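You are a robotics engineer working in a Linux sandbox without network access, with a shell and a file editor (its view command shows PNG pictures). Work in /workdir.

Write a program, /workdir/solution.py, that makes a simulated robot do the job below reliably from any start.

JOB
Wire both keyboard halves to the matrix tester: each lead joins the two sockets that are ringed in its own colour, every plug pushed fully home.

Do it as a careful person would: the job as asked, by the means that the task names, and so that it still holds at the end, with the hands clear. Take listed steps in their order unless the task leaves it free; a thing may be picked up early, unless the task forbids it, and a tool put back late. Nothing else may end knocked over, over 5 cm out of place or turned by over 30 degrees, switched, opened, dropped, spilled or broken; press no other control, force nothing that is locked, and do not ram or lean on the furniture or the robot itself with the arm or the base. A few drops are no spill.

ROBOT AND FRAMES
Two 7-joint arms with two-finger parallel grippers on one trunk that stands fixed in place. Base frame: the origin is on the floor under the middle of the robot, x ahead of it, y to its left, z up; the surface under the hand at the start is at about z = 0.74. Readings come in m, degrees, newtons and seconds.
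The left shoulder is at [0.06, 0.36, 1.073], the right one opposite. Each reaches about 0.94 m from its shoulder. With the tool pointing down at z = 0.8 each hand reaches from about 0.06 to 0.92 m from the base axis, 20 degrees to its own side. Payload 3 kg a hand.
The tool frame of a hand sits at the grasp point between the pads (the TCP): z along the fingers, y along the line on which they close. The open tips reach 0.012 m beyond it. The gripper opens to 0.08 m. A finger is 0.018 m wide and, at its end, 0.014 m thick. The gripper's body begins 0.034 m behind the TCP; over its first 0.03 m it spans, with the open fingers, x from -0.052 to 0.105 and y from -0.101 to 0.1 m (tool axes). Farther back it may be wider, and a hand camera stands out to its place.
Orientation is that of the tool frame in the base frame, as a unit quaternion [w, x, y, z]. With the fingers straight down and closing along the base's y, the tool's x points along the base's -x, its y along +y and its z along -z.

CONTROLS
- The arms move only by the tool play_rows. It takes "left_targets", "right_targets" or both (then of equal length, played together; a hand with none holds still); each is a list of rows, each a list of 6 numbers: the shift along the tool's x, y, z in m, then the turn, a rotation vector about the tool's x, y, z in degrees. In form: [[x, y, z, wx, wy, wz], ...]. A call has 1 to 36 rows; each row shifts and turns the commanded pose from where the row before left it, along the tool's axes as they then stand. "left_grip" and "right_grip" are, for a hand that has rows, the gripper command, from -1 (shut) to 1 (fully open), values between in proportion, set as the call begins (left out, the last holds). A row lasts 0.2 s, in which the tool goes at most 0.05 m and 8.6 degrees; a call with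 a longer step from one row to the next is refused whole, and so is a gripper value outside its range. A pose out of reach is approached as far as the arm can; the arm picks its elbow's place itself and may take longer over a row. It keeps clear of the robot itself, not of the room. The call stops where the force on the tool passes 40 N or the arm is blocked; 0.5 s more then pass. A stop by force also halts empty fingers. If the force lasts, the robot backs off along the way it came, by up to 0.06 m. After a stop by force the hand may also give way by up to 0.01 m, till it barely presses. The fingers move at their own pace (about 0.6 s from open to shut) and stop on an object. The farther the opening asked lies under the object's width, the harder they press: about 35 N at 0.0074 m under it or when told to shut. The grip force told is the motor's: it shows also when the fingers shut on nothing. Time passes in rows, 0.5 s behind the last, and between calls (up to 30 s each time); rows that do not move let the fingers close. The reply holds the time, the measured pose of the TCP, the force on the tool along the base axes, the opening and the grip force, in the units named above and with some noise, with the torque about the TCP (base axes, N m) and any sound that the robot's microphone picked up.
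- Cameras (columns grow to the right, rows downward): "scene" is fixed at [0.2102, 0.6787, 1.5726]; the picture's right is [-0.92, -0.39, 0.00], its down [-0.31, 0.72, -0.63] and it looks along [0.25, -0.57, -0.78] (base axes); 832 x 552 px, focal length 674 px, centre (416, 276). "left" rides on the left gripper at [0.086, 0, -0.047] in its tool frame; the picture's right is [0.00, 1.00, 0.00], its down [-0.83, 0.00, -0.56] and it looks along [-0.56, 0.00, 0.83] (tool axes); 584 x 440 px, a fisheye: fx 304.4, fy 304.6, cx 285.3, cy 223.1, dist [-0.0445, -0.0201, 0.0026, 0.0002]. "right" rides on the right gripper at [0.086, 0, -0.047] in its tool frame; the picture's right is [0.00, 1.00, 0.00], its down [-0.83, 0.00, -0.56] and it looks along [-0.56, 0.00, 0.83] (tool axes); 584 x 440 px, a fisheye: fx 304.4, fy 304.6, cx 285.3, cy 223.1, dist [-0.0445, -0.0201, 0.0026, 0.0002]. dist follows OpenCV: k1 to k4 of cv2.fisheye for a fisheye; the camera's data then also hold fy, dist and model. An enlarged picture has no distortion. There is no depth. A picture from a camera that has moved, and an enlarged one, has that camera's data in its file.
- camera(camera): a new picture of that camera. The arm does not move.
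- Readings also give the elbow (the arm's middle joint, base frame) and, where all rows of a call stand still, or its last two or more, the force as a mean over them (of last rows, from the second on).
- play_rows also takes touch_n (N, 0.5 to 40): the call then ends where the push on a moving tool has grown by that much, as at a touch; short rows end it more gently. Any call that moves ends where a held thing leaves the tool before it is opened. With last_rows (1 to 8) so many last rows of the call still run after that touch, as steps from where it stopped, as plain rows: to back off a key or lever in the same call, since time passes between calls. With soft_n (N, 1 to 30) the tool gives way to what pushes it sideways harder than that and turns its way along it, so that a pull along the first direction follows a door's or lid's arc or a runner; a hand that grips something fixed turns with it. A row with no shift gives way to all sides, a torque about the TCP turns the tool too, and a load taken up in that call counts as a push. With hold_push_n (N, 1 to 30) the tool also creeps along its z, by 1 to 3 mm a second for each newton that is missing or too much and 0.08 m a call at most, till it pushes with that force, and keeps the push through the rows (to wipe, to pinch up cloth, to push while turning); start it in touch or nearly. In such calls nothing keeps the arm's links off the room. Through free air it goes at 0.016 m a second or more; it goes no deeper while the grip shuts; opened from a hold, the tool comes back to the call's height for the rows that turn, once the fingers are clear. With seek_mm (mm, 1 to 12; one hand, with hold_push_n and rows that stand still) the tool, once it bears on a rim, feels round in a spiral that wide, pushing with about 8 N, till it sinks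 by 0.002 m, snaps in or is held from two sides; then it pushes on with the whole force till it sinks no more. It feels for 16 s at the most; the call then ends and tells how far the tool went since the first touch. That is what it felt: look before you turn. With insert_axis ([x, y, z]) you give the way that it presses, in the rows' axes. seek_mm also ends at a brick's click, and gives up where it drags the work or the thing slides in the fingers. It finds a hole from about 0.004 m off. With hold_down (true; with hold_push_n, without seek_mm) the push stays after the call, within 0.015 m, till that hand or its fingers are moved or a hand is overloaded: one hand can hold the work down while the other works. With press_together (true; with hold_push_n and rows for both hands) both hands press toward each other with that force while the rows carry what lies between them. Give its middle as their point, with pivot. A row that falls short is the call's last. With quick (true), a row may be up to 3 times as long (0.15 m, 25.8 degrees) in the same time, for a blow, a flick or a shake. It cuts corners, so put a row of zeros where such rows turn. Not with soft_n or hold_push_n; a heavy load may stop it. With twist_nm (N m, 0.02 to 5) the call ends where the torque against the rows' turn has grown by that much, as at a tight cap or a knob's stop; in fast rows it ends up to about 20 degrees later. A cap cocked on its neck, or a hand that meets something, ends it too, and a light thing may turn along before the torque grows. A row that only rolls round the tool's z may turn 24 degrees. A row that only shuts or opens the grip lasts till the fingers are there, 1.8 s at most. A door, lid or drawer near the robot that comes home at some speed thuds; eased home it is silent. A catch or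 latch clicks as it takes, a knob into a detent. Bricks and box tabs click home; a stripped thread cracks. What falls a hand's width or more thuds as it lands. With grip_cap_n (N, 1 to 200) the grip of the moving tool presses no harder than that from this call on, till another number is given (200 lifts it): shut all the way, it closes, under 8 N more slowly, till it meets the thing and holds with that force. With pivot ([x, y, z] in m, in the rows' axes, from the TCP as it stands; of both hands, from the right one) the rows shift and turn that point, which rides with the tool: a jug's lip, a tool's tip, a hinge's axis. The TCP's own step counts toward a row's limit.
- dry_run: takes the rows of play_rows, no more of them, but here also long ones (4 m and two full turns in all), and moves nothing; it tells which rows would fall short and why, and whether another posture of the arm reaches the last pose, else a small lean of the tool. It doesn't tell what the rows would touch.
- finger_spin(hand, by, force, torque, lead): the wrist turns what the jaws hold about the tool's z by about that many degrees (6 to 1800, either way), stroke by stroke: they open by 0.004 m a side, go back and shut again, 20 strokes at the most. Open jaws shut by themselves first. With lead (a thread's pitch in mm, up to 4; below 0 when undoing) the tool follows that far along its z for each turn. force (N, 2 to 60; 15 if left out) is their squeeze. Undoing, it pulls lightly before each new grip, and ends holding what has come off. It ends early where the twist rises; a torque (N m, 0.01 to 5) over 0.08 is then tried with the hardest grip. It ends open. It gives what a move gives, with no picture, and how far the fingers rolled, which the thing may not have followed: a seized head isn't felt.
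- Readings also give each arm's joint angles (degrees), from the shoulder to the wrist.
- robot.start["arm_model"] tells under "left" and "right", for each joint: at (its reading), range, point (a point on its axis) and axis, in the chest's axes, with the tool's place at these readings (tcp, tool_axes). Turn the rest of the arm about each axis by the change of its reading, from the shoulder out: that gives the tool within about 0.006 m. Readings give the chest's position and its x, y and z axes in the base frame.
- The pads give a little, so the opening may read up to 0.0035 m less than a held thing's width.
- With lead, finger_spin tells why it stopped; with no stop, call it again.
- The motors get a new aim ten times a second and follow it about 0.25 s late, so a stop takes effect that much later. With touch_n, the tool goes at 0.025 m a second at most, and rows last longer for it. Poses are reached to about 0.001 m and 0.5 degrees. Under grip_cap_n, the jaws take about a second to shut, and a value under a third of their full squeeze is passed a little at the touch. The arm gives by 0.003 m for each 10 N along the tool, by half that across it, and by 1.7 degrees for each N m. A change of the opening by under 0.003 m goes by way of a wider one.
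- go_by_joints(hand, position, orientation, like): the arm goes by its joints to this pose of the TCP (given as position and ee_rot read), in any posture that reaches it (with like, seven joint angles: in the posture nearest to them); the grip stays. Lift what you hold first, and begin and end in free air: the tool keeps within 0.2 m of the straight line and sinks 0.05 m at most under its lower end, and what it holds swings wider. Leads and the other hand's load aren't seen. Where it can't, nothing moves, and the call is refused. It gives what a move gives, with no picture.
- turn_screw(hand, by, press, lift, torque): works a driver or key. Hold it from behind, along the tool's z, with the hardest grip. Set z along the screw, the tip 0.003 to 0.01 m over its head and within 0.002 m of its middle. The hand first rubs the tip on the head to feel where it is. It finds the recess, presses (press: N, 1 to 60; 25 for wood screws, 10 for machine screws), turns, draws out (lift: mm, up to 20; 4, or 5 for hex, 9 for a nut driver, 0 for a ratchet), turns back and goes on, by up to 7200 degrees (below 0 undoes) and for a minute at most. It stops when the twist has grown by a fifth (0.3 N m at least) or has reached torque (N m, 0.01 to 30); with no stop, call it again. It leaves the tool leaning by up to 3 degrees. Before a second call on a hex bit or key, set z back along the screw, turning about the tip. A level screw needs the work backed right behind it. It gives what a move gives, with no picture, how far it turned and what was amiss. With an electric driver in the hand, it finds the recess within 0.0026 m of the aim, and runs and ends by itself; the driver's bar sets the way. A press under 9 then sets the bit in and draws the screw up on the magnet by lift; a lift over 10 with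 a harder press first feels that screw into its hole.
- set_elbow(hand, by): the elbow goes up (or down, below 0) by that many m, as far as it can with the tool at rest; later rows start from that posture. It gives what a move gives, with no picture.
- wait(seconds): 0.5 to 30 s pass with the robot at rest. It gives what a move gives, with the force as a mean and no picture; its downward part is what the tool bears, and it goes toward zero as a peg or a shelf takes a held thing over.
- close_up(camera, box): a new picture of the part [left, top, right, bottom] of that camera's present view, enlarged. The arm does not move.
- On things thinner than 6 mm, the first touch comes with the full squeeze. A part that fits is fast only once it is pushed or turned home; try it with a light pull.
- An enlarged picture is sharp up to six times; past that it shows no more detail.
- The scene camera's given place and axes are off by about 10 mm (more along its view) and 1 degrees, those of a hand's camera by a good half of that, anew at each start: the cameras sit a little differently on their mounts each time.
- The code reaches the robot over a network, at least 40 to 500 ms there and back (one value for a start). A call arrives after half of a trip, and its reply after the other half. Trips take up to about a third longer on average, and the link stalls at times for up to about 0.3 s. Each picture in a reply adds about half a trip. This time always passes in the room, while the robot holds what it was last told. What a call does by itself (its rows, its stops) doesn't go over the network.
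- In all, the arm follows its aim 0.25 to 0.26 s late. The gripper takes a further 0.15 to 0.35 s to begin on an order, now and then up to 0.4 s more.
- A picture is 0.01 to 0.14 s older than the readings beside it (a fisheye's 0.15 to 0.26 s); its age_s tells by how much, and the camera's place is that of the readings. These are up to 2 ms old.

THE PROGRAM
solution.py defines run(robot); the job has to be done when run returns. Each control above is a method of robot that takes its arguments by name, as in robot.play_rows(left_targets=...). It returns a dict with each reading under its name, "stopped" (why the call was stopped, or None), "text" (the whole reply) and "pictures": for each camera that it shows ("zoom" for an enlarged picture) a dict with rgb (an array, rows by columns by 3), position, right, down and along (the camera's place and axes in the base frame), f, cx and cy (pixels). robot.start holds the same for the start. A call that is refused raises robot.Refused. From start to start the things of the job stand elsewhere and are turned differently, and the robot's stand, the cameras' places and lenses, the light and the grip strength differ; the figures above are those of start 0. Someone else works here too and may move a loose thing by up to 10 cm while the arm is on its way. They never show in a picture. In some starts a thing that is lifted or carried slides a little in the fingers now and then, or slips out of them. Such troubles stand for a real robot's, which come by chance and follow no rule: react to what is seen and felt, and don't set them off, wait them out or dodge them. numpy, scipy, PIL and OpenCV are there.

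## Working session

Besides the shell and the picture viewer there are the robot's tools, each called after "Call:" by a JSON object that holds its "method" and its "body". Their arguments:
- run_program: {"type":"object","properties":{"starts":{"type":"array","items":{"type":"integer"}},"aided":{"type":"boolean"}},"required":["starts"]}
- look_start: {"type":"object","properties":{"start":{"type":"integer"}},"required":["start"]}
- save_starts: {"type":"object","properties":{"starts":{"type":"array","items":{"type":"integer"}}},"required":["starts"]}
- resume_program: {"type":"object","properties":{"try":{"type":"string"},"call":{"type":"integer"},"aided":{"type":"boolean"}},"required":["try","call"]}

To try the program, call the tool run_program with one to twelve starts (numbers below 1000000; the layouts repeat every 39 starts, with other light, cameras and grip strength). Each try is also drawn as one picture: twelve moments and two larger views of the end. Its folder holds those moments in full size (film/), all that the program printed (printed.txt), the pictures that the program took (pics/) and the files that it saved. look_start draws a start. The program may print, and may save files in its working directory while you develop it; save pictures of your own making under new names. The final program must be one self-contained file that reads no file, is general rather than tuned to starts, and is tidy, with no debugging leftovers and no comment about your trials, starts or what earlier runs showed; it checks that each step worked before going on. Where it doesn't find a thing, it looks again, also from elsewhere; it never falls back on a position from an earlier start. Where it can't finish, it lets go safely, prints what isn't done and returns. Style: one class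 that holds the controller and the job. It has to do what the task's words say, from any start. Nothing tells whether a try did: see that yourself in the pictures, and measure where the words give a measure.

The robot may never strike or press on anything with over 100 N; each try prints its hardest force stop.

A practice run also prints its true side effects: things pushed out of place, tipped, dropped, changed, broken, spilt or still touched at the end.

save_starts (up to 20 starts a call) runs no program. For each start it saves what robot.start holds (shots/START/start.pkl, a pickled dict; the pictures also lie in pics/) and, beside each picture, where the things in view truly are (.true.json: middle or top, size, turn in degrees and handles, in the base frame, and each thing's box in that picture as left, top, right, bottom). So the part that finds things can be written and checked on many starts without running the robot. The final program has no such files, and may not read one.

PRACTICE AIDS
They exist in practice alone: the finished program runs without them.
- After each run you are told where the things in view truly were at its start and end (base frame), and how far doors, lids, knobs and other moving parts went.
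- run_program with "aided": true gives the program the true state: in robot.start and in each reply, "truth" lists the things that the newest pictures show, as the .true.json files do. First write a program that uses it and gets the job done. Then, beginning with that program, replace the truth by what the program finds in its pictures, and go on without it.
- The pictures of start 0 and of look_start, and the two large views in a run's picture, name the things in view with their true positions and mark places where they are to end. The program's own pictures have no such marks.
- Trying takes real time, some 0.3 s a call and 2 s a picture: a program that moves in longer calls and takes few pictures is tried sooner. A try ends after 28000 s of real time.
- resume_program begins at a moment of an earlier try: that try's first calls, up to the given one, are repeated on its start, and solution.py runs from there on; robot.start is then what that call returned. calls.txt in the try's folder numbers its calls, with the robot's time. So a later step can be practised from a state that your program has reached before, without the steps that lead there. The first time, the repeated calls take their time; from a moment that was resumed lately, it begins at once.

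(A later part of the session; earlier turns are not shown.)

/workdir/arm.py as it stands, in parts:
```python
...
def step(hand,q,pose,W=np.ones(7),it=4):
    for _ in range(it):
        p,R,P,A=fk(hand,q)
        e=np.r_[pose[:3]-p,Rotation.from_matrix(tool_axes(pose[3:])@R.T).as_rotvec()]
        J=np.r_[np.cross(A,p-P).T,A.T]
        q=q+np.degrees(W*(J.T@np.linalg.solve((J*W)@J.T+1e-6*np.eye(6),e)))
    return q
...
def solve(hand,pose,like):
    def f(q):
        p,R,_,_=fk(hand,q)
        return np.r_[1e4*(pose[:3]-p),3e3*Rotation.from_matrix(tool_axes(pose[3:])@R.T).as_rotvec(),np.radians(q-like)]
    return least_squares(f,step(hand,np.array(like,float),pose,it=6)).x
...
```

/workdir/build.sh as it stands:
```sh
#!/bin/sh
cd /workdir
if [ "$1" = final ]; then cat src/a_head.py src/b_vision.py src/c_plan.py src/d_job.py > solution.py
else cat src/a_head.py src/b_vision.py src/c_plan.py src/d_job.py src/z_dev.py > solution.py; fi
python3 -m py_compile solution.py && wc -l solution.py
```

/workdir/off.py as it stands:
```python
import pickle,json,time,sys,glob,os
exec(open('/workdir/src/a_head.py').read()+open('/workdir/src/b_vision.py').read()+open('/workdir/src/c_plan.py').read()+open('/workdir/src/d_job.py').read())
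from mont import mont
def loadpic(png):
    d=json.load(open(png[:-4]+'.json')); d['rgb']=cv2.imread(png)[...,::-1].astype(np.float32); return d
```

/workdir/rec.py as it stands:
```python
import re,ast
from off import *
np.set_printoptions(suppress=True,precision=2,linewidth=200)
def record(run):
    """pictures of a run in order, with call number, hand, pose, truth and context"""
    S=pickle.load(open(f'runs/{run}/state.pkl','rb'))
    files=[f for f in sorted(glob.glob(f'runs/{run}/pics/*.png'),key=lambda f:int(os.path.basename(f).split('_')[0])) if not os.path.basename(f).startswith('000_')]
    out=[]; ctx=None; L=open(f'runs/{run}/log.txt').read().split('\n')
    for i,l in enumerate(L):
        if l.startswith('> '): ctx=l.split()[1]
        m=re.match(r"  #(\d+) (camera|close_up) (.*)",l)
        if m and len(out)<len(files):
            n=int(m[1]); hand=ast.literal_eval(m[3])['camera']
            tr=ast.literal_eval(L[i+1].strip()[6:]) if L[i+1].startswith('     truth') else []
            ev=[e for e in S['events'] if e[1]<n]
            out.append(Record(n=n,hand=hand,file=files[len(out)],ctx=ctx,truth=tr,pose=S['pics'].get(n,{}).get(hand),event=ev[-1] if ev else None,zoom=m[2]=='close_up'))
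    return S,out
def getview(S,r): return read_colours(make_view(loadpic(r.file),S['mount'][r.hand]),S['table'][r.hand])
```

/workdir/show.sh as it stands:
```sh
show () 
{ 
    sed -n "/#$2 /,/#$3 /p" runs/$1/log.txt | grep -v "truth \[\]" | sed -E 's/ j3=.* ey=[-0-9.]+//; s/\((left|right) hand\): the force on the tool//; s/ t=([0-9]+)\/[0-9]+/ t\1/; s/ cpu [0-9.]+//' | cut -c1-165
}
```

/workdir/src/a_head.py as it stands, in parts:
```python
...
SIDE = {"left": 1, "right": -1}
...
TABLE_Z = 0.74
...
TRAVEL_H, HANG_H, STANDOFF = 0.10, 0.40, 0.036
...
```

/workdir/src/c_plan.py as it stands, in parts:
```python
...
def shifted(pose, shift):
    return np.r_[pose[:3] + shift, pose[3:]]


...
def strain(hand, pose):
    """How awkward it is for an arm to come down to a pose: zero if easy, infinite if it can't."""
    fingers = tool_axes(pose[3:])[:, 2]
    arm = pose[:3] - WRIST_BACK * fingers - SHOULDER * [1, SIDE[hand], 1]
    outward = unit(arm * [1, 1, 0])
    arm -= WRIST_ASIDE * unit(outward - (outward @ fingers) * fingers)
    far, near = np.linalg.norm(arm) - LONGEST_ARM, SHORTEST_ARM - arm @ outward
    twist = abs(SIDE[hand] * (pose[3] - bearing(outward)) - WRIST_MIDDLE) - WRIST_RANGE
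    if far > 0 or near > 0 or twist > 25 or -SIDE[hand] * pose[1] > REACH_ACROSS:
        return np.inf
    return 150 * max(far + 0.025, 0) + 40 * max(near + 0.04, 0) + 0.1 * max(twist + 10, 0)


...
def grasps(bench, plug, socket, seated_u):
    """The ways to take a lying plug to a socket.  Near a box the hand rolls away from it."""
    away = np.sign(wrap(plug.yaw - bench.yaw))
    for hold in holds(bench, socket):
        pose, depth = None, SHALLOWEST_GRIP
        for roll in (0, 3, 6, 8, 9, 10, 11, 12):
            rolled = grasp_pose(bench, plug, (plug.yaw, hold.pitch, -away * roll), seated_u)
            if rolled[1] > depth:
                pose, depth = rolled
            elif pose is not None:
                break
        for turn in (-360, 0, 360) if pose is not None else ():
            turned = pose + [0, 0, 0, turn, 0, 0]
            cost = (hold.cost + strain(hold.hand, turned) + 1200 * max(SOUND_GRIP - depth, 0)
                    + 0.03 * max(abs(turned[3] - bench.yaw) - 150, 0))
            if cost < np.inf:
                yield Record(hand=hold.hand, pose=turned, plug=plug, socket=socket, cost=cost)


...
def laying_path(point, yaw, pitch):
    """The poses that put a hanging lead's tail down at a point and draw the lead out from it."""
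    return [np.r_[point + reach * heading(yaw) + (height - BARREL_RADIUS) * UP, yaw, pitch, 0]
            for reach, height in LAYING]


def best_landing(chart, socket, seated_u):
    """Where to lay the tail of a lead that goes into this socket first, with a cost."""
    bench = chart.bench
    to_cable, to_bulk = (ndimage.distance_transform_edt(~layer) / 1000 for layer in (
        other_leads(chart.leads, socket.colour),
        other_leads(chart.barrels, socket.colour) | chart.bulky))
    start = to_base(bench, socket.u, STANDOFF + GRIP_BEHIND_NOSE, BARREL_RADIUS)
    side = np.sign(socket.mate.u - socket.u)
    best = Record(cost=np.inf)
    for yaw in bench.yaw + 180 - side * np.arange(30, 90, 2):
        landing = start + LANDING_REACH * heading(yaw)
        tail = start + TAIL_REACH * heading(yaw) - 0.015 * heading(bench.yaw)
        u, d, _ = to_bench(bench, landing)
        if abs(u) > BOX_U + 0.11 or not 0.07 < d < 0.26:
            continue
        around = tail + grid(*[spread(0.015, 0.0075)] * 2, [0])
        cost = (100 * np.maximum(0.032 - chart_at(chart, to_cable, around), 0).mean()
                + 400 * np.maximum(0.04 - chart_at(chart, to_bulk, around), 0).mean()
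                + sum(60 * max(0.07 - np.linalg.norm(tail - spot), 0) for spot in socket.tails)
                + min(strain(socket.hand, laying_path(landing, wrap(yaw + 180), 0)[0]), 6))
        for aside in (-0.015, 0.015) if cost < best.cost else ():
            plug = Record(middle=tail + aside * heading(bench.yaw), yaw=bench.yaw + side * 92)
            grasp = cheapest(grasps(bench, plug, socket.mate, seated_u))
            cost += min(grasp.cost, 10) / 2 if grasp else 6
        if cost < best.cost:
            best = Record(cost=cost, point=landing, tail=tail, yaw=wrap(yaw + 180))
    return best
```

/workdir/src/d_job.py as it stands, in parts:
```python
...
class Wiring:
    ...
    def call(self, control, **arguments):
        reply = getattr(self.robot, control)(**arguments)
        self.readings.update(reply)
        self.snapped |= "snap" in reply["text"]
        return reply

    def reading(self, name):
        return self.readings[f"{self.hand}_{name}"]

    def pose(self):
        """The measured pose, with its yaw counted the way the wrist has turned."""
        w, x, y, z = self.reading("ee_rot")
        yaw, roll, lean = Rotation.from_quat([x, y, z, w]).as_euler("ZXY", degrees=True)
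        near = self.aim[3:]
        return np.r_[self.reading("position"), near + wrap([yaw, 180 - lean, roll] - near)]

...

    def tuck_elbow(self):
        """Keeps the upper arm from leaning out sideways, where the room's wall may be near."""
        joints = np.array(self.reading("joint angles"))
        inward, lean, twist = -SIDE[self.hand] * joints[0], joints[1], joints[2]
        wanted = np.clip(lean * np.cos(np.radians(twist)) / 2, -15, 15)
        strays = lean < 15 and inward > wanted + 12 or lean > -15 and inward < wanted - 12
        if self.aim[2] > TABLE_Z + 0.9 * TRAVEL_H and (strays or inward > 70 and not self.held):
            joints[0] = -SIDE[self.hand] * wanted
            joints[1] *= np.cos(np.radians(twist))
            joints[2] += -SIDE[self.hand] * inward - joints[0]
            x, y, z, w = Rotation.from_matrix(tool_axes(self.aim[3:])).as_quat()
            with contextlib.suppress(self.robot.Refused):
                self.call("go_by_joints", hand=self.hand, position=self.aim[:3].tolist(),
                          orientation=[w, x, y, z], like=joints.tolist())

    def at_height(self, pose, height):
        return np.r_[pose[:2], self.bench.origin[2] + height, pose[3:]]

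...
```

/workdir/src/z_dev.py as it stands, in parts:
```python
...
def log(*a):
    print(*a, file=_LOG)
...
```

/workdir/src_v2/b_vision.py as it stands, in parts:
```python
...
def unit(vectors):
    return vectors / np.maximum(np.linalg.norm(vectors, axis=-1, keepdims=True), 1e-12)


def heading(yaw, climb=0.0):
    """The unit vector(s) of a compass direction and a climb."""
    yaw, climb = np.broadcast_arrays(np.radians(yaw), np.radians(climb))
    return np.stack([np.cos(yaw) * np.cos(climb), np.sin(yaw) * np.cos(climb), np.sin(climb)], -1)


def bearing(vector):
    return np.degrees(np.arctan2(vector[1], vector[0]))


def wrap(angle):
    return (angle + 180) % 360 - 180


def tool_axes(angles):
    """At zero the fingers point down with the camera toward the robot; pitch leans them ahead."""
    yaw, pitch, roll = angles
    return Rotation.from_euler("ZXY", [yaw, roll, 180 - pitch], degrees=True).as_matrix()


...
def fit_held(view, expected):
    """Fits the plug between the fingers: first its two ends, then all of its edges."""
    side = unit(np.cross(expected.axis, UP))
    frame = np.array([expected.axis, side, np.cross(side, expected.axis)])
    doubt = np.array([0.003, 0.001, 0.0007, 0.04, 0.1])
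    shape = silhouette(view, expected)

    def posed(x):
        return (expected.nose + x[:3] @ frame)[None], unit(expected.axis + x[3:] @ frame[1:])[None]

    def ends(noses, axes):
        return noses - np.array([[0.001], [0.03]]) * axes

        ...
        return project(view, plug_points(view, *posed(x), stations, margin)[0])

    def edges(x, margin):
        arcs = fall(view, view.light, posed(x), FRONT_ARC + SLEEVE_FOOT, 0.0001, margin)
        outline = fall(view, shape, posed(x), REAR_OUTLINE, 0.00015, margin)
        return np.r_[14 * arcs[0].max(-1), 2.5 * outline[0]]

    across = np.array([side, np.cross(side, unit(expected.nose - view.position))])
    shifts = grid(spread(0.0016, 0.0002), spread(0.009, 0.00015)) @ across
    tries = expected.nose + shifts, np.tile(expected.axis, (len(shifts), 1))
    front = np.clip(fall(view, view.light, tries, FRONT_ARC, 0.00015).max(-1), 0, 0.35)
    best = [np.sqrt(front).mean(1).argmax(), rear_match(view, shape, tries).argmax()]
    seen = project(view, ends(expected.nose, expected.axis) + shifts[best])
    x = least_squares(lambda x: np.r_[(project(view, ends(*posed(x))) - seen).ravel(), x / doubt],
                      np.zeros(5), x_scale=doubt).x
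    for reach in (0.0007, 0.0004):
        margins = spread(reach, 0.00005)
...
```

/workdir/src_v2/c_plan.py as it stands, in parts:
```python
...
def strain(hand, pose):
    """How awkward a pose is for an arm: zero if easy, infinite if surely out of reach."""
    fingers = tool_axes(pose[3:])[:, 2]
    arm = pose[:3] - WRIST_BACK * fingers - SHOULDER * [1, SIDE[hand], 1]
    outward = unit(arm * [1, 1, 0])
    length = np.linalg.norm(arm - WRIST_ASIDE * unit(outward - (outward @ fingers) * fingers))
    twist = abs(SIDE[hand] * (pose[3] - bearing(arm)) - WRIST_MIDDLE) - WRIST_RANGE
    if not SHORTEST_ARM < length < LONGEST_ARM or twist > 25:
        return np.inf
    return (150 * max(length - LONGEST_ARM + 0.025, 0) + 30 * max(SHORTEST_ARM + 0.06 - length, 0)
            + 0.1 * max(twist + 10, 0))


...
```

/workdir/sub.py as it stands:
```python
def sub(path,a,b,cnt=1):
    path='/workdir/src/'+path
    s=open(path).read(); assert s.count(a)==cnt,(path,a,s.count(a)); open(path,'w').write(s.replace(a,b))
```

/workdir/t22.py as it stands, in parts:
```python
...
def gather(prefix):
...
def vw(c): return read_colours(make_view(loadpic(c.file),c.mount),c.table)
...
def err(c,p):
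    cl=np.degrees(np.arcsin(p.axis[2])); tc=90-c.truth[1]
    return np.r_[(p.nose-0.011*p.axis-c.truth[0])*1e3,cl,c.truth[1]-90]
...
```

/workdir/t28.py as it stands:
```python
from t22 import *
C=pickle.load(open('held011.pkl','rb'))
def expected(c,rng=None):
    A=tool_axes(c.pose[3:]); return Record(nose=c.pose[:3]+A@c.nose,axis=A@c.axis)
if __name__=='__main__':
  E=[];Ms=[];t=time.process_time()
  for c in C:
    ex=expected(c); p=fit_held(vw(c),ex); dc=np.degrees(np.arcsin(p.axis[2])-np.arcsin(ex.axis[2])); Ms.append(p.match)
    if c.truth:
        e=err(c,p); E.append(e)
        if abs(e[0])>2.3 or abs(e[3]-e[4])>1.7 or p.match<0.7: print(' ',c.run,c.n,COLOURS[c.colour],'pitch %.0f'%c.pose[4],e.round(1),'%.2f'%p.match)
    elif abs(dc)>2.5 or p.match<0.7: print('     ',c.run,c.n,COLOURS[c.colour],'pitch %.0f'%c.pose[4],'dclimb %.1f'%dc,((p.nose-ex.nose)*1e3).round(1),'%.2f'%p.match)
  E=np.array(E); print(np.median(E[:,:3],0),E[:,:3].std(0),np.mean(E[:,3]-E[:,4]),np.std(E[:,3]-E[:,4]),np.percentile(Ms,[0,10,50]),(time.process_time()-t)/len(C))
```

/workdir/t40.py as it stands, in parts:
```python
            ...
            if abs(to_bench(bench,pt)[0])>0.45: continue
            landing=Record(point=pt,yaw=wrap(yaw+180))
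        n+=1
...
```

```bash
cd /workdir; sed -i 's/0)\[0\]), 6))/0)[0]), 15))/' src/c_plan.py; sed -i "s/            landing=Record(point=pt,yaw=wrap(yaw+180))/            landing=Record(point=pt,yaw=wrap(yaw+180))\n            if strain('right',laying_path(pt,landing.yaw,0)[0])>9: continue/" t40.py;  timeout 560 python3 t40.py 1 60; timeout 500 python3 t12.py 2>&1 | tail -22 | cut -c1-200
```

```text
FAIL [0.523 0.05  0.74 ] [ 0.413  0.025  0.753 82.371  0.     0.   ] -0.315 namespace(point=array([0.282, 0.012, 0.746]), yaw=np.float64(-55.71434965516249)) [  0.276  -0.378   0.643 -45.217  11.862 -19.341] [ -12.267   41.601    6.38   152.132 -111.228   28.806  150.235] [ 0.463 -0.253  0.85 ]
6 l 2s  | ye! 4.9 l(-1,7) p0 r8 s6 L0.1(33,13) | re 6.3 l(40,18) p0 r0 s28 L0.0(3,21) | or 8.3 l(47,22) p0 r0 s32 L0.0(7,21) | gr 11.6 l(28,19) p0 r0 s24 L0.0(1,22)
6 r 2s  | pi 0.8 r(-46,1) p0 r0 s-32 L0.0(-8,22) | bl! 4.7 r(-32,12) p0 r0 s-2 L0.0(-28,17) | wh! 5.7 r(-3,15) p0 r0 s-13 L0.0(-38,19) | pu 10.2 r(-31,23) p0 r0 s-6 L0.0(-28,24)
8 l 2s  | ye 3.8 l(43,3) p5 r0 s6 L0.4(30,22) | re 5.4 l(37,12) p0 r0 s28 L0.0(1,14) | gr 9.2 l(39,17) p10 r0 s2 L0.0(27,21) | or 9.2 l(7,25) p0 r0 s9 L0.0(33,22)
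8 r 2s  | pi 4.1 r(-38,10) p0 r0 s-9 L0.0(-36,15) | bl! 4.5 r(-2,5) p0 r-9 s-2 L0.0(-29,15) | wh 7.7 r(-39,22) p0 r0 s-13 L0.0(-36,23) | pu 10.7 r(-36,30) p0 r0 s-6 L0.0(-33,15)
9 l 3s  | ye! 5.9 l(-4,10) p0 r6 s6 L1.2(29,23) | re 6.2 l(38,15) p0 r0 s28 L0.0(3,19) | gr 8.4 l(10,21) p0 r0 s2 L0.0(26,22) | or 9.8 l(4,26) p0 r0 s9 L0.2(37,9)
9 r 3s  | bl 3.8 r(-11,14) p0 r0 s-2 L0.0(-29,15) | pi! 6.3 r(-32,8) p0 r6 s-9 L0.0(-36,14) | wh 8.7 r(-39,21) p0 r0 s-13 L0.0(-38,19) | pu 9.2 r(-14,19) p0 r0 s-6 L0.0(-33,15)
11 l 2s  | ye 2.2 l(40,8) p0 r0 s21 L0.5(-5,18) | re! 6.2 l(32,8) p0 r-6 s13 L0.0(37,21) | gr 7.3 l(3,16) p0 r0 s24 L1.5(-1,18) | or 9.1 l(6,28) p0 r0 s32 L0.0(9,24)
11 r 2s  | pi 4.4 r(-5,12) p0 r0 s-9 L0.0(-34,20) | bl 4.6 r(-14,17) p0 r0 s-2 L0.0(-27,20) | wh 5.2 r(-48,14) p0 r0 s-13 L0.0(-38,19) | pu 9.8 r(-38,26) p0 r0 s-6 L0.0(-28,24)
12 l 2s  | re 5.1 l(40,7) p0 r0 s28 L1.9(-0,10) | ye 5.7 l(37,11) p0 r0 s6 L0.3(33,13) | gr 8.5 l(4,25) p0 r0 s24 L0.0(2,24) | or 9.0 l(13,27) p0 r0 s9 L0.0(32,24)
12 r 2s  | pi! 3.8 r(-8,6) p0 r-8 s-32 L0.0(-4,13) | bl 4.6 r(-49,5) p0 r0 s-2 L0.4(-27,19) | wh 6.1 r(-4,19) p0 r0 s-13 L0.0(-40,15) | pu 8.5 r(-50,20) p0 r0 s-6 L0.1(-31,19)
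14 l 2s  | re 4.5 l(40,15) p0 r0 s28 L0.0(6,24) | gr! 5.5 l(3,15) p10 r0 s2 L0.0(27,19) | or 8.7 l(13,24) p0 r0 s32 L0.0(9,24) | ye! 8.7 l(26,10) p5 r-6 s6 L0.0(31,19)
14 r 2s  | pi 3.0 r(-6,11) p0 r-3 s-9 L0.0(-37,10) | bl 6.6 r(-6,17) p0 r0 s-2 L0.0(-30,13) | wh 7.9 r(-14,22) p0 r0 s-28 L1.4(0,10) | pu 10.3 r(-38,25) p0 r0 s-21 L0.0(2,24)
15 l 2s  | ye 4.3 l(38,11) p0 r0 s6 L0.5(33,13) | re! 12.4 l(0,5) p0 r9 s13 L8.1(39,16)
15 r 1s  | bl 17.3 r(-49,5) p0 r0 s-24 L16.0(-2,24)
16 l 2s  | ye 4.8 l(40,9) p0 r0 s21 L0.5(-3,22) | re! 6.2 l(27,16) p0 r0 s13 L1.1(40,15) | or 8.1 l(3,17) p0 r0 s32 L0.0(7,21) | gr 10.8 l(36,19) p0 r0 s24 L1.5(2,24)
16 r 2s  | pi 5.0 r(-7,13) p0 r0 s-9 L0.0(-33,22) | wh 6.1 r(-15,20) p0 r0 s-13 L0.0(-37,22) | pu 10.6 r(-10,26) p0 r0 s-6 L0.0(-28,24) | bl! 12.9 r(3,6) p0 r-8 s-2 L0.1(-25,22)
19 l 2s  | ye 1.7 l(44,6) p0 r0 s6 L0.0(30,21) | re 5.8 l(9,15) p0 r0 s13 L0.0(38,20) | gr 5.9 l(10,19) p0 r0 s2 L0.0(27,21) | or 9.3 l(2,27) p0 r0 s9 L0.0(32,24)
19 r 2s  | pi! 3.8 r(-33,12) p0 r0 s-9 L0.6(-37,13) | bl 4.5 r(-51,12) p0 r0 s-24 L1.3(3,13) | wh 6.7 r(-36,19) p0 r0 s-13 L0.0(-38,20) | pu 9.5 r(-30,22) p0 r0 s-21 L0.5(4,21)Traceback (most recent call last):
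  File "/workdir/t40.py", line 52, in <module>
    F.tag='park'; W.park()
                  ~~~~~~^^
  File "<string>", line 713, in park
  File "<string>", line 677, in move
off.Setback: the right hand did not get there
```

```bash
cd /workdir; python3 - <<'E'
from sub import sub
sub('c_plan.py','''    """How awkward it is for an arm to come down to a pose: zero if easy, infinite if it can't."""
    fingers = tool_axes(pose[3:])[:, 2]
    arm = pose[:3] - WRIST_BACK * fingers - SHOULDER * [1, SIDE[hand], 1]
    outward = unit(arm * [1, 1, 0])
    arm -= WRIST_ASIDE * unit(outward - (outward @ fingers) * fingers)
    far, near = np.linalg.norm(arm) - LONGEST_ARM, SHORTEST_ARM - arm @ outward
    twist = abs(SIDE[hand] * (pose[3] - bearing(outward)) - WRIST_MIDDLE) - WRIST_RANGE
''','''    """How awkward a pose is for an arm: zero if easy, infinite if surely out of reach."""
    fingers = tool_axes(pose[3:])[:, 2]
    arm = pose[:3] - WRIST_BACK * fingers - SHOULDER * [1, SIDE[hand], 1]
    outward = unit(arm * [1, 1, 0])
    length = np.linalg.norm(arm - WRIST_ASIDE * unit(outward - (outward @ fingers) * fingers))
    far, near = length - LONGEST_ARM, SHORTEST_ARM - length
    twist = abs(SIDE[hand] * (pose[3] - bearing(arm)) - WRIST_MIDDLE) - WRIST_RANGE
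''')
sub('c_plan.py','''            cost = (hold.cost + strain(hold.hand, turned) + 1200 * max(SOUND_GRIP - depth, 0)
                    + 0.03 * max(abs(turned[3] - bench.yaw) - 150, 0))
''','''            cost = (max(strain(hold.hand, shifted(turned, lift * UP)) for lift in (0, TRAVEL_H))
                    + hold.cost + 1200 * max(SOUND_GRIP - depth, 0)
                    + 0.03 * max(abs(turned[3] - bench.yaw) - 150, 0))
''')
sub('c_plan.py','''                + min(strain(socket.hand, laying_path(landing, wrap(yaw + 180), 0)[0]), 15))
''','''                + min(max(strain(socket.hand, pose) for pose in laying_path(landing, back, 0)), 15))
''')
sub('c_plan.py','''        landing = start + LANDING_REACH * heading(yaw)
''','''        landing, back = start + LANDING_REACH * heading(yaw), wrap(yaw + 180)
''')
sub('c_plan.py','''yaw=wrap(yaw + 180))
    return best''','''yaw=back)
    return best''')
s=open('arm.py').read()
s=s.replace("q=q+np.degrees(W*(J.T@np.linalg.solve((J*W)@J.T+1e-6*np.eye(6),e)))","q=q+np.degrees(W*(J.T@np.linalg.solve((J*W)@J.T+1e-3*np.eye(6),e)))")
open('arm.py','w').write(s)
E
timeout 560 python3 t40.py 1 60; timeout 500 python3 t12.py 2>&1 | grep "^15\|^3 \|^10" | cut -c1-200
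```

```text
FAIL [0.573 0.05  0.74 ] [ 0.487 -0.053  0.753 81.104  0.     0.   ] -0.315 namespace(point=array([0.386, 0.042, 0.746]), yaw=np.float64(-66.25209079108299)) [  0.489  -0.208   0.892 -66.092   0.474  -1.452] [-52.114   9.788  69.998 144.503 -17.387  34.773  98.356] [ 0.495 -0.206  0.91 ]
15 l 2s  | ye 4.3 l(38,11) p0 r0 s6 L0.5(33,13) | re! 11.4 l(0,5) p0 r9 s13 L7.2(39,16)
15 r 1s  | bl 17.3 r(-49,5) p0 r0 s-24 L16.0(-2,24)Traceback (most recent call last):
  File "/workdir/t40.py", line 52, in <module>
    F.tag='park'; W.park()
                  ~~~~~~^^
  File "<string>", line 714, in park
  File "<string>", line 678, in move
off.Setback: the right hand did not get there
```

```bash
cd /workdir; cat t12.py; python3 - <<'E'
from off import *
np.set_printoptions(suppress=True,precision=3)
for p in laying_path(np.array([.283,-.02,.746]),-57,0): print(p,strain('right',p))
E
```

```text
from off import *
from t6 import RIG
ORD=[1,0,3,2,0,1,2,3,4,5,6,7,5,4,7,6]
def fake(st):
    d=pickle.load(open(f'shots/{st}/start.pkl','rb')); fx,cy=RIG[st]
    w=Wiring(Record(start=d)); w.bench=Record(origin=np.array([fx,cy,0.74]),yaw=0)
    w.sockets=[Record(hand='left' if u>0 else 'right',u=u,centre=to_base(w.bench,u,0,SOCKET_H),seated=False,colour=c,tails=[]) for u,c in zip(SOCKET_U,ORD)]
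    for a,b in itertools.permutations(w.sockets,2):
        if a.colour==b.colour: a.mate=b
    return w,d
if __name__=='__main__':
  for st in (6,8,9,11,12,14,15,16,19):
    w,d=fake(st); b=w.bench
    for h in SIDE:
        p=dict(d['pictures'][h]); p['rgb']=p['rgb'].astype(np.float32); v=make_view(p,np.zeros(6))
        P=to_base(b,SIDE[h]*np.linspace(0.02,0.4,40)[None],np.linspace(0.03,0.2,30)[:,None]); c=sample(v,v.rgb,P).reshape(-1,3); T=np.median(c[c.max(1)>20],0)
        read_colours(v,T); ch=make_chart(v,b,sorted((-0.16*SIDE[h],0.58*SIDE[h])),(0.004,0.33))
        t=time.time(); C=sorted(w.choices(ch,[s for s in w.sockets if s.hand==h]),key=lambda g:g.cost); U={g.plug.colour for g in w.urgent(C)}
        s=''; seen=set()
        for g in C:
            if g.plug.colour in seen: continue
            seen.add(g.plug.colour); u,dd,_=to_bench(b,g.plug.middle); lu,ld,_=to_bench(b,g.landing.tail)
            s+=' | %s%s %.1f %s(%.0f,%.0f) p%.0f r%.0f s%.0f L%.1f(%.0f,%.0f)'%(COLOURS[g.plug.colour][:2],'!'*(g.plug.colour in U),g.cost,g.hand[0],u*100,dd*100,*g.pose[4:],g.socket.u*100,g.landing.cost,lu*100,ld*100)
        print(st,h[0],'%.0fs'%(time.time()-t),s)
[  0.327  -0.087   1.14  -57.      0.      0.   ] 0.0
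[  0.348  -0.121   1.04  -57.      0.      0.   ] 0.0
[  0.392  -0.188   0.98  -57.      0.      0.   ] 0.0
[  0.43   -0.246   0.91  -57.      0.      0.   ] 0.0
[  0.457  -0.288   0.85  -57.      0.      0.   ] 0.0
```

```bash
cd /workdir; python3 - <<'E'
s=open('src/d_job.py').read()
a=s.index('    def tuck_elbow'); b=s.index('    def at_height')
s=s[:a]+'''    def tuck_elbow(self):
        """Keeps the upper arm from leaning out sideways, where the room's wall may be near."""
        joints, inward = np.array(self.reading("joint angles")), -SIDE[self.hand]
        swing, lean, twist = joints[:3] * [inward, 1, inward]
        ahead = lean * np.cos(np.radians(twist))
        wanted = max(np.clip(ahead / 2, -15, 15), swing + twist - 25)
        strays = (lean < 15 and swing > wanted + 12 or lean > -15 and swing < wanted - 12
                  or twist < -45 and not self.held)
        if strays and self.aim[2] > TABLE_Z + 0.9 * TRAVEL_H:
            joints[:3] = inward * wanted, ahead, inward * (swing + twist - wanted)
            x, y, z, w = Rotation.from_matrix(tool_axes(self.aim[3:])).as_quat()
            with contextlib.suppress(self.robot.Refused):
                self.call("go_by_joints", hand=self.hand, position=self.aim[:3].tolist(),
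                          orientation=[w, x, y, z], like=joints.tolist())

'''+s[b:]
open('src/d_job.py','w').write(s)
E
timeout 560 python3 t40.py 1 80; ./build.sh
```

```text
FAIL [0.573 0.05  0.74 ] [  0.348  -0.243   0.753 -75.946   0.      0.   ] -0.021 namespace(point=array([ 0.308, -0.23 ,  0.746]), yaw=np.float64(50.529978915411675)) [  0.338  -0.258   0.836 -76.959   3.232  -1.069] [-37.674 -16.281  72.702 171.2    39.741  20.431  72.813] [ 0.348 -0.243  0.84 ]
1197 solution.pyTraceback (most recent call last):
  File "/workdir/t40.py", line 52, in <module>
    F.tag='park'; W.park()
                  ~~~~~~^^
  File "<string>", line 714, in park
  File "<string>", line 678, in move
off.Setback: the right hand did not get there
```

```bash
cd /workdir; sed -i "s/    F.tag='park'; W.park()/    F.tag='park'\n    try: W.park()\n    except Setback: continue/" t40.py; timeout 560 python3 t40.py 2 80; cat > summ.py <<'E'
import sys,re,glob,pickle,numpy as np
from types import SimpleNamespace as Record
for run in sorted(glob.glob('runs/%s_start*'%sys.argv[1]),key=lambda r:int(r.split('start')[1])):
    L=open(run+'/log.txt').read().split('\n'); S=pickle.load(open(run+'/state.pkl','rb'))
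    n=0; ctx=''; ev=[]; tries=[]; match=[]; gaps=[]; t=0; ey=(9,0); tucks=0
    for l in L:
        m=re.match(r'  #(\d+)( t=(\d+))?',l)
        if m: n=int(m[1]); t=int(m[3] or t)
        m=re.match(r'  #\d+ t=\S+ r .* ey=(\S+)',l)
        if m: ey=min(ey,(float(m[1]),n))
        tucks+='go_by' in l
        if l.startswith('> '): ctx=l.split()[1]
        if l.startswith('> insert'): tries.append(0)
        if l.startswith('> unplug'): ev.append('unplug#%d'%n)
        if l.startswith('< enter'): tries[-1]+=1
        if l.startswith('< press_home False'): ev.append('nopress#%d'%n)
        if l.startswith('< fit_held'): match.append(float(re.search(r'match=([\d.e-]+)',l)[1]))
        if l.startswith('< seat_gap'): gaps.append(9 if 'None' in l else float(l.split()[2])*1e3)
        if 'STOP' in l and 'changed by as much' not in l: ev.append('%s:%s#%d'%('F40' if '40 N' in l else 'STOP',ctx,n))
        if 'SHORT' in l: ev.append('SHORT:%s#%d'%(ctx,n))
        if l.startswith('!!'): ev.append('[#%d %s]'%(n,l[3:70]))
        if 'Traceback' in l: ev.append('CRASH')
        if re.search(r'thud|falls|lands',l): ev.append('thud#%d'%n)
    o=S['bench'].origin if S.get('bench') else np.zeros(3)
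    print(run[5:],'(%.2f,%.2f)'%tuple(o[:2]),'t=%d n=%d'%(t,n),'ey%.3f#%d'%ey,'tk',tucks,'tries',''.join(map(str,tries)).replace('1'*16,'ok'),'held>=%.2f'%min(match or [0]),'gap %.1f..%.1f/%d'%(min(gaps or [0]),max(gaps or [0]),len(gaps)),*ev)
E
sed -i 's/"SHORT " + reply\["text"\]\[:300\].replace("\\n", " ") if "short" in reply\["text"\] else ""/"SHORT " + reply["text"].split("out of reach")[1][:120].replace("\\n", " ") if "out of reach" in reply["text"] else ""/' src/z_dev.py; grep -c "out of reach" src/z_dev.py; ./build.sh
```

```text
0.014 carry [-18.  17.   4. 161. -26.   3. 115.] [ 0.41 -0.4   0.76] 0.573 10 68 0.003
0.014 carry [-16.  15.   0. 165. -31.   0. 105.] [ 0.38 -0.41  0.77] 0.573 8 67 0.003
0.017 carry [-15.  18.   1. 162. -18.   1. 118.] [ 0.4  -0.42  0.76] 0.673 9 72 0.002
0.019 pick [-13.  19.  -0. 162.  -7.  -1. 100.] [ 0.4  -0.43  0.75] 0.673 7 73 0.003
0.020 carry [-14.  15.  -2. 166. -21.  -1. 102.] [ 0.37 -0.41  0.77] 0.523 12 71 0.002
0.022 carry [-29.   9.  19. 168. -34.   5.  95.] [ 0.38 -0.37  0.79] 0.523 9 68 0.004
0.023 carry [-15.  18.   6. 158. -22.   5.  97.] [ 0.43 -0.38  0.76] 0.523 10 72 0.003
0.024 carry [-14.  19.   6. 155. -17.   6. 117.] [ 0.45 -0.39  0.76] 0.573 11 71 0.001
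resets 7.4125 dev 0.06566281026856627
1
1197 solution.py
```

```bash
cd /workdir; cat t23.py; grep -n "fit_held" runs/012_start19/log.txt | awk '{print $1,$NF,$(NF-2)}' | tr '\n' ' '; echo; grep -n -B3 "seat_gap -0.001" runs/012_start13/log.txt | cut -c1-120; cat t22.py
```

```text
from t28 import *
def draw(c,p):
    v=vw(c); im=np.clip(v.rgb*1.4,0,255).astype(np.uint8)[...,::-1].copy(); M=silhouette(v,expected(c))
    cs,_=cv2.findContours((M>0.5).astype(np.uint8),cv2.RETR_LIST,cv2.CHAIN_APPROX_NONE); cv2.drawContours(im,cs,-1,(255,255,255),1)
    for q in project(v,plug_points(v,p.nose[None],p.axis[None],FRONT_ARC+REAR_OUTLINE,0)[0]): cv2.circle(im,tuple(np.round(q).astype(int)),2,(255,255,0),-1)
    ctr=project(v,guess(c)[0]-0.02*heading(c.yaw)).astype(int)
    h,w=im.shape[:2]; x0=int(np.clip(ctr[0]-90,0,w-180)); y0=int(np.clip(ctr[1]-170,0,h-340))
    im=cv2.resize(im[y0:y0+340,x0:x0+180],None,fx=1.5,fy=1.5); cv2.putText(im,'%s %d %.0f %.2f'%(c.run[9:],c.n,np.degrees(np.arcsin(p.axis[2])),p.match),(2,14),0,0.5,(255,255,255),1)
    return im
if __name__=='__main__':
    want=[('16',128),('6',113),('6',187),('6',248),('8',204),('0',88)]
    cv2.imwrite('view/held.png',np.hstack([draw(c,fit_held(vw(c),expected(c))) for s,n in want for c in C if c.run[9:]==s and c.n==n]))
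57:< 0.3 match=0.9227} 90:< 0.2 match=0.8489} 147:< 0.2 match=0.4505} 183:< 0.2 match=0.9433} 217:< 0.3 match=0.9167} 249:< 0.2 match=0.8889} 283:< 0.3 match=0.9722} 314:< 0.3 match=0.8889} 348:< 0.3 match=0.8889} 380:< 0.2 match=0.9722} 417:< 0.3 match=0.9444} 451:< 0.3 match=1} 483:< 0.3 match=0.8306} 516:< 0.3 match=0.9035} 549:< 0.4 match=0.927} 581:< 0.3 match=0.9721} 
627-  #395 t=771/1379 l 7 rows (0.7271 0.0250 0.8633 -0.3 0.3 0.2) err [-2.1  0.6  0.2] F [0.2, -0.2, 0.0] w 0.0798 j3=-
628-  #396 close_up {'camera': 'left', 'box': [160, 180, 410, 330]}
629-     truth []
630:< seat_gap -0.0014 cpu 0.1
631-< seat_gap -0.0008 cpu 0.1
632:< seat_gap -0.001 cpu 0.1
633:< seat_gap -0.0014 cpu 0.1
from rec import *
import io
def gather(prefix):
    out=[]
    for run in sorted(glob.glob(f'runs/{prefix}_start*')):
        run=run[5:]; S,P=record(run)
        for r in P:
            if r.zoom and r.ctx=='insert':
                tr=[t for t in r.truth if np.linalg.norm(np.array(t[0])-r.pose[:3])<0.03]
                tr=sorted(tr,key=lambda t:np.linalg.norm(np.array(t[0])-r.pose[:3]))
                out.append(Record(run=run,n=r.n,file=r.file,mount=S['mount'][r.hand],table=S['table'][r.hand],pose=r.pose,yaw=S['bench'].yaw,colour=r.event[2][0].colour,truth=tr[0] if tr else None))
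    return out
def vw(c): return read_colours(make_view(loadpic(c.file),c.mount),c.table)
def guess(c):
    ahead=heading(c.yaw); axes=tool_axes(c.pose[3:])
    return c.pose[:3]+0.007*axes[:,2]+GRIP_BEHIND_NOSE*ahead,ahead
def err(c,p):
    cl=np.degrees(np.arcsin(p.axis[2])); tc=90-c.truth[1]
    return np.r_[(p.nose-0.011*p.axis-c.truth[0])*1e3,cl,c.truth[1]-90]
if __name__=='__main__':
    C=gather('011'); pickle.dump(C,open('held011.pkl','wb')); E=[]
    for c in C:
        p=fit_held(vw(c),*guess(c))
        if c.truth:
            e=err(c,p); E.append(e)
            if abs(e[0])>1.6 or abs(e[2])>1.3 or abs(e[3]-e[4])>2: print(c.run,c.n,COLOURS[c.colour],'pitch %.0f'%c.pose[4],e.round(1),'%.2f'%p.match)
        elif p.match<0.75: print('   ',c.run,c.n,COLOURS[c.colour],'pitch %.0f'%c.pose[4],'climb %.1f'%np.degrees(np.arcsin(p.axis[2])),'%.2f'%p.match)
    E=np.array(E); print(len(C),len(E),np.median(E[:,:3],0),np.median(np.abs(E[:,:3]),0),np.median(E[:,3]-E[:,4]))
```

```bash
cd /workdir; cat t28.py; . ./show.sh; show 012_start19 84 100; python3 - <<'E'
from rec import *
S,P=record('012_start19')
r=[r for r in P if r.zoom and r.ctx=='insert'][2]; print(r.n,r.file)
S2,P2=record('012_start13'); r2=[r for r in P2 if r.n==396][0]
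a=cv2.imread(r.file); b=cv2.imread(r2.file); print(a.shape,b.shape)
h=max(a.shape[0],b.shape[0]); im=np.hstack([np.pad(x,((0,h-x.shape[0]),(0,0),(0,0))) for x in (a,b)])
cv2.imwrite('view/a.png',np.clip(im*1.3,0,255).astype(np.uint8))
E
```

```text
from t22 import *
C=pickle.load(open('held011.pkl','rb'))
def expected(c,rng=None):
    A=tool_axes(c.pose[3:]); return Record(nose=c.pose[:3]+A@c.nose,axis=A@c.axis)
if __name__=='__main__':
  E=[];Ms=[];t=time.process_time()
  for c in C:
    ex=expected(c); p=fit_held(vw(c),ex); dc=np.degrees(np.arcsin(p.axis[2])-np.arcsin(ex.axis[2])); Ms.append(p.match)
    if c.truth:
        e=err(c,p); E.append(e)
        if abs(e[0])>2.3 or abs(e[3]-e[4])>1.7 or p.match<0.7: print(' ',c.run,c.n,COLOURS[c.colour],'pitch %.0f'%c.pose[4],e.round(1),'%.2f'%p.match)
    elif abs(dc)>2.5 or p.match<0.7: print('     ',c.run,c.n,COLOURS[c.colour],'pitch %.0f'%c.pose[4],'dclimb %.1f'%dc,((p.nose-ex.nose)*1e3).round(1),'%.2f'%p.match)
  E=np.array(E); print(np.median(E[:,:3],0),E[:,:3].std(0),np.mean(E[:,3]-E[:,4]),np.std(E[:,3]-E[:,4]),np.percentile(Ms,[0,10,50]),(time.process_time()-t)/len(C))
  #84 t175 r 8 rows (0.3993 -0.3822 1.0813 0.1 -0.2 0.2) err [-0.7 -2.2  1.3] F [0.4, -0.2, -0.5] w 0.08  
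  #85 t177 l 9 rows (0.6193 0.1997 0.9841 0.1 -20.0 0.0) err [ 0.7 -0.6 -2.5] F [-0.1, -0.2, 0.1] w 0.08 grip=1  
  #86 camera {'camera': 'left'}
    choices ye(443,59)>57:1.8 ye(443,59)>207:2.0 re(432,143)>129:5.8 re(97,150)>129:5.8 gr(106,192)>21:5.9 gr(439,106)>21:5.9 re(432,143)>279:6.4
> pick {hand=left pose=(0.6645 0.4408 0.7532 94.0 0.0 0.0) plug={colour=yellow middle=(0.6643 0.4437 0.7461) yaw=94 match=0.9868} socket={hand=left u=0.057 colour=ye
  #88 t185 l 16 rows (0.6656 0.4400 0.8401 94.0 0.2 -0.3) err [ 1.1 -0.8 -0.1] F [0.5, 0.1, 0.7] w 0.0187 grip=-0.53  
  #89 camera {'camera': 'left'}
     truth [([0.691, 0.096, 0.746], 90), ([0.663, 0.445, 0.746], 90)]
    fit {colour=yellow middle=(0.6645 0.4425 0.7461) yaw=95.5 match=1}
  #90 t190 l 16 rows (0.6655 0.4397 0.7639 95.4 0.2 -0.3) err [ 0.7  0.1 -1.3] F [0.1, 0.1, 0.1] w 0.0187 ch_n=6  
  #91 t191 l 4 rows (0.6650 0.4399 0.7576 95.4 -0.3 0.3) err [0.9 0.5 0.1] F [-0.1, -0.4, -0.8] w 0.0187 ch_n=3  
  #92 t193 l 5 rows (0.6648 0.4380 0.7532 95.4 0.1 -0.3) err [ 0.8 -1.1  0.1] F [0.1, 0.6, 0.1] w 0.0187 ch_n=3  
  #93 t194 l 1 rows (0.6647 0.4379 0.7532 95.4 0.1 -0.3) err [ 0.7 -1.2  0.1] F [0.3, -0.6, 0.3] w 0.011 grip=-1  
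> carry {hand=left u=0.057 colour=yellow} {cost=0.002397 point=(0.5043 0.3474 0.7461) tail=(0.5158 0.3015 0.7461) yaw=-59.97}
  #94 t195 l 2 rows (0.6651 0.4384 0.7648 95.4 0.1 -0.3) err [ 1.1 -0.7 -0.3] F [0.2, 0.4, 1.1] w 0.011  
  #95 t203 l 36 rows (0.5476 0.2839 1.1405 -52.1 -0.1 0.1) err [3.3 5.8 0.3] F [0.2, -0.7, -0.8] w 0.011  
  #96 t205 l 5 rows (0.5449 0.2765 1.1402 -59.8 0.0 0.0) err [ 0.6 -1.6 -0. ] F [0.1, -0.4, -0.6] w 0.011  
  #97 t212 l 32 rows (0.6702 0.0551 0.7835 -0.5 0.1 -0.1) err [-1.6 -3.9 -1. ] F [-0.3, -0.6, 0.7] w 0.011  
> insert {hand=left u=0.057 colour=yellow}
  #98 close_up {'camera': 'left', 'box': [198, 245, 373, 420]}
     truth [([0.531, 0.323, 0.746], 90), ([0.677, 0.056, 0.775], 90)]
< fit_held {nose=(0.6876 0.0571 0.7776) axis=(0.9876 0.0264 -0.1546) match=0.4505}
< home_pose [(0.7058 0.0564 0.7816 0.0 9.0 0.0), 0.01733]
  #99 t214 l 3 rows (0.6901 0.0581 0.7827 0.6 8.7 -0.0) err [ 0.6 -2.2  0.1] F [0.1, 0.1, -0.1] w 0.011 ch_n=7  
  #100 t215 l 1 rows (0.6881 0.0562 0.7805 0.0 9.2 0.0) err [ 0.9 -2.3 -1. ] F [0.7, -0.5, -0.2] w 0.011 ch_n=7  
98 runs/012_start19/pics/122_zoom.png
(584, 584, 3) (584, 584, 3)
```

View /workdir/view/a.png

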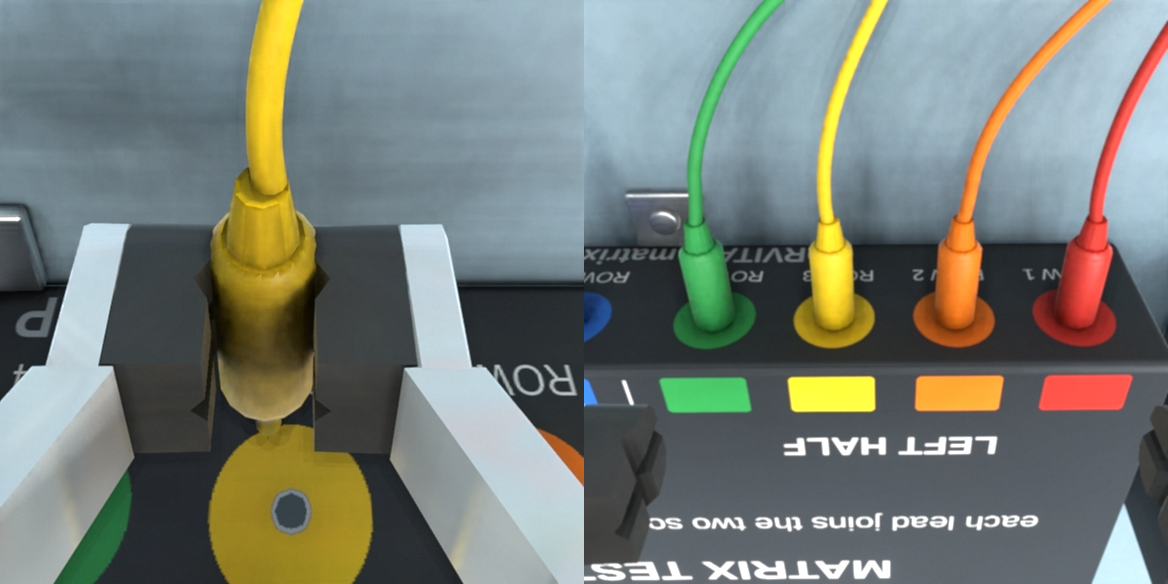

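```bash
cd /workdir; cat > t41.py <<'E'
from t22 import *
def gather2(prefix):
    C=gather(prefix)
    for c in C:
        L=open(f'runs/{c.run}/log.txt').read().split('\n')
        for l in L:
            m=re.match(r'    fit \{colour=\w+ middle=\((.*?)\) yaw=(\S+)',l)
            if m: mid=np.array(m[1].split(),float); yaw=float(m[2])
            m=re.match(r'  #(\d+) t=\S+ . \d+ rows \((.*?)\).*grip=-1',l)
            if m and int(m[1])<c.n:
                pose=np.array(m[2].split(),float); A=tool_axes(pose[3:])*[1,0,1]
                c.nose=(mid+BARREL/2*heading(yaw)-pose[:3])@A; c.axis=unit(heading(yaw)@A)
            if l.startswith('  #%d '%c.n): break
    return C
if __name__=='__main__':
    C=gather2(sys.argv[1]); pickle.dump(C,open('held%s.pkl'%sys.argv[1],'wb'))
E
python3 t41.py 012; sed -i "s/^C=pickle.load(open('held011.pkl','rb'))/C=sum([pickle.load(open(f,'rb')) for f in sorted(glob.glob('held0*.pkl'))],[])/" t28.py; python3 t28.py; sed -i "s/want=\[.*/want=[(a.split(':')[0],int(a.split(':')[1])) for a in sys.argv[1:]]/" t23.py; python3 t23.py 19:98
```

```text
      011_start12 62 pink pitch -0 dclimb 4.1 [ 0.4 -0.4  0.2] 0.90
      011_start12 293 white pitch -1 dclimb 8.1 [-1.4 -0.3  1.7] 0.87
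      011_start15 48 pink pitch 10 dclimb -5.1 [-2.6  0.  -0.9] 0.71
      011_start15 343 purple pitch -0 dclimb 3.7 [ 0.7 -0.2 -0.3] 0.93
  011_start2 71 blue pitch -0 [ 1.9  1.2 -0.8  2.1  0. ] 0.79
      011_start2 386 purple pitch 11 dclimb -3.0 [-1.1  1.   0.2] 0.87
      011_start2 392 purple pitch 12 dclimb -7.3 [-2.   0.9 -1.3] 0.86
      011_start2 403 purple pitch 14 dclimb -6.2 [-3.1  1.2 -1.6] 0.92
      011_start6 307 pink pitch -0 dclimb -2.6 [0.9 0.6 0.5] 0.84
      011_start6 311 pink pitch 11 dclimb -3.2 [0.2 0.4 0.3] 0.82
      011_start8 388 purple pitch 10 dclimb -2.6 [-2.  -0.2  0.1] 0.90
      012_start10 61 white pitch 0 dclimb 1.6 [ 0.9  0.5 -0.5] 0.60
  012_start10 112 yellow pitch -0 [ 0.9  1.6 -1.   1.9  0. ] 0.82
  012_start19 98 yellow pitch 0 [-0.8  0.8  4.5 -9.   0. ] 0.45
      012_start19 313 white pitch 0 dclimb 2.6 [2.  0.2 0.2] 0.86
      012_start4 324 white pitch 0 dclimb 4.3 [ 0.4 -0.7  0.3] 0.76
      012_start5 315 white pitch 0 dclimb 2.6 [-1.2  0.1  0.6] 0.89
[ 0.32 -0.05  0.23] [0.91 0.97 0.62] -0.003709215054941859 0.7811986993429113 [0.45 0.83 0.92] 0.5791482516302521
```

View /workdir/view/held.png

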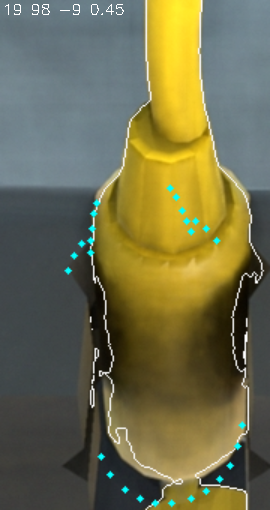

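```bash
cd /workdir; sed -i 's/grid(spread(0.0016, 0.0002), spread(0.009, 0.00015))/grid(spread(0.003, 0.00025), spread(0.009, 0.00015))/; s/doubt = np.array(\[0.003, 0.001, 0.0007, 0.04, 0.1\])/doubt = np.array([0.003, 0.0015, 0.0007, 0.04, 0.1])/' src/b_vision.py; cat > t42.py <<'E'
from t28 import *
E=[];Ms=[];lat={};t=time.process_time()
for c in C:
    ex=expected(c); p=fit_held(vw(c),ex); dc=np.degrees(np.arcsin(p.axis[2])-np.arcsin(ex.axis[2])); Ms.append(p.match)
    lat.setdefault((c.run,c.colour<4),[]).append(((p.nose-ex.nose)[1]*1e3, bearing(p.axis)-bearing(ex.axis)))
    if c.truth:
        e=err(c,p); E.append(e)
        if abs(e[0])>2.3 or abs(e[3]-e[4])>1.7 or p.match<0.7: print(' ',c.run,c.n,COLOURS[c.colour],'pitch %.0f'%c.pose[4],e.round(1),'%.2f'%p.match)
    elif abs(dc)>2.5 or p.match<0.7: print('     ',c.run,c.n,COLOURS[c.colour],'pitch %.0f'%c.pose[4],'dclimb %.1f'%dc,((p.nose-ex.nose)*1e3).round(1),'%.2f'%p.match)
E=np.array(E); print(np.median(E[:,:3],0),E[:,:3].std(0),np.mean(E[:,3]-E[:,4]),np.std(E[:,3]-E[:,4]),np.percentile(Ms,[0,10,50]),(time.process_time()-t)/len(C))
print(*['%s%s %.1f±%.1f|%.1f'%(k[0][9:],'rl'[int(k[1])],np.mean(v,0)[0],np.std(v,0)[0],np.mean(v,0)[1]) for k,v in lat.items()],sep='; ')
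E
python3 t42.py
```

```text
      011_start11 289 white pitch -0 dclimb 2.0 [-0.1  1.3  0.6] 0.69
      011_start12 62 pink pitch -0 dclimb 4.1 [ 0.4 -0.4  0.2] 0.90
      011_start12 293 white pitch -1 dclimb 8.0 [-1.6 -0.3  1.7] 0.91
      011_start15 48 pink pitch 10 dclimb -5.1 [-2.6  0.  -0.9] 0.71
      011_start15 343 purple pitch -0 dclimb 3.8 [ 0.8 -0.2 -0.3] 0.93
  011_start2 71 blue pitch -0 [ 1.8  1.2 -0.7  2.   0. ] 0.82
      011_start2 386 purple pitch 11 dclimb -2.9 [-0.9  1.   0.2] 0.87
      011_start2 392 purple pitch 12 dclimb -7.3 [-2.2  0.9 -1.2] 0.80
      011_start2 403 purple pitch 14 dclimb -5.4 [-1.7  1.3 -1.9] 0.89
      011_start6 307 pink pitch -0 dclimb -2.6 [0.9 0.6 0.6] 0.84
      011_start6 311 pink pitch 11 dclimb -3.3 [0.1 0.4 0.3] 0.82
      011_start8 388 purple pitch 10 dclimb -2.7 [-2.1 -0.2  0.1] 0.90
      012_start10 61 white pitch 0 dclimb 1.6 [ 0.9  0.5 -0.5] 0.60
  012_start10 112 yellow pitch -0 [ 1.   1.6 -1.   2.   0. ] 0.79
      012_start19 313 white pitch 0 dclimb 2.5 [1.9 0.2 0.2] 0.86
      012_start4 324 white pitch 0 dclimb 4.1 [-0.1 -0.7  0.4] 0.82
[ 0.29 -0.05  0.24] [0.89 0.97 0.55] 0.0360901009958981 0.49240147210630497 [0.6  0.82 0.92] 0.5418472972212885
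0l -0.7±0.1|0.0; 0r -0.4±0.1|0.0; 11l -0.2±0.1|0.1; 11r 1.2±0.2|-0.1; 12r -0.4±0.2|-0.0; 12l -0.2±0.2|0.0; 15r 0.0±0.2|0.2; 15l -1.2±0.2|-0.2; 16r 0.2±0.1|-0.2; 16l 1.3±0.2|0.1; 2r 0.8±0.2|0.0; 2l 1.3±0.2|0.2; 6r 0.4±0.2|-0.0; 6l 1.9±0.2|0.0; 8r -0.6±0.3|0.2; 8l -0.3±0.4|0.1; 1l 1.7±0.2|-0.2; 1r 0.5±0.1|-0.0; 10r 0.4±0.2|-0.0; 10l 1.9±0.2|0.1; 13l -0.7±0.2|0.2; 13r -0.3±0.2|0.1; 14l 1.2±0.1|0.2; 14r -0.4±0.2|0.2; 17r -0.7±0.2|-0.0; 17l -0.1±0.2|0.1; 18l -1.0±0.2|-0.1; 18r 0.1±0.3|0.0; 19r 0.3±0.1|-0.1; 19l 1.6±0.4|0.0; 3r -0.8±0.3|-0.0; 3l -0.4±0.2|-0.1; 4r -0.5±0.2|-0.1; 4l 0.4±0.3|0.1; 5l -1.0±0.2|-0.1; 5r 0.2±0.4|-0.0; 7r 0.1±0.4|-0.1; 7l -0.6±0.3|0.1; 9r -0.4±0.2|0.1; 9l 0.5±0.3|0.0
```

```bash
cd /workdir; ./build.sh
```

```text
1197 solution.py
```

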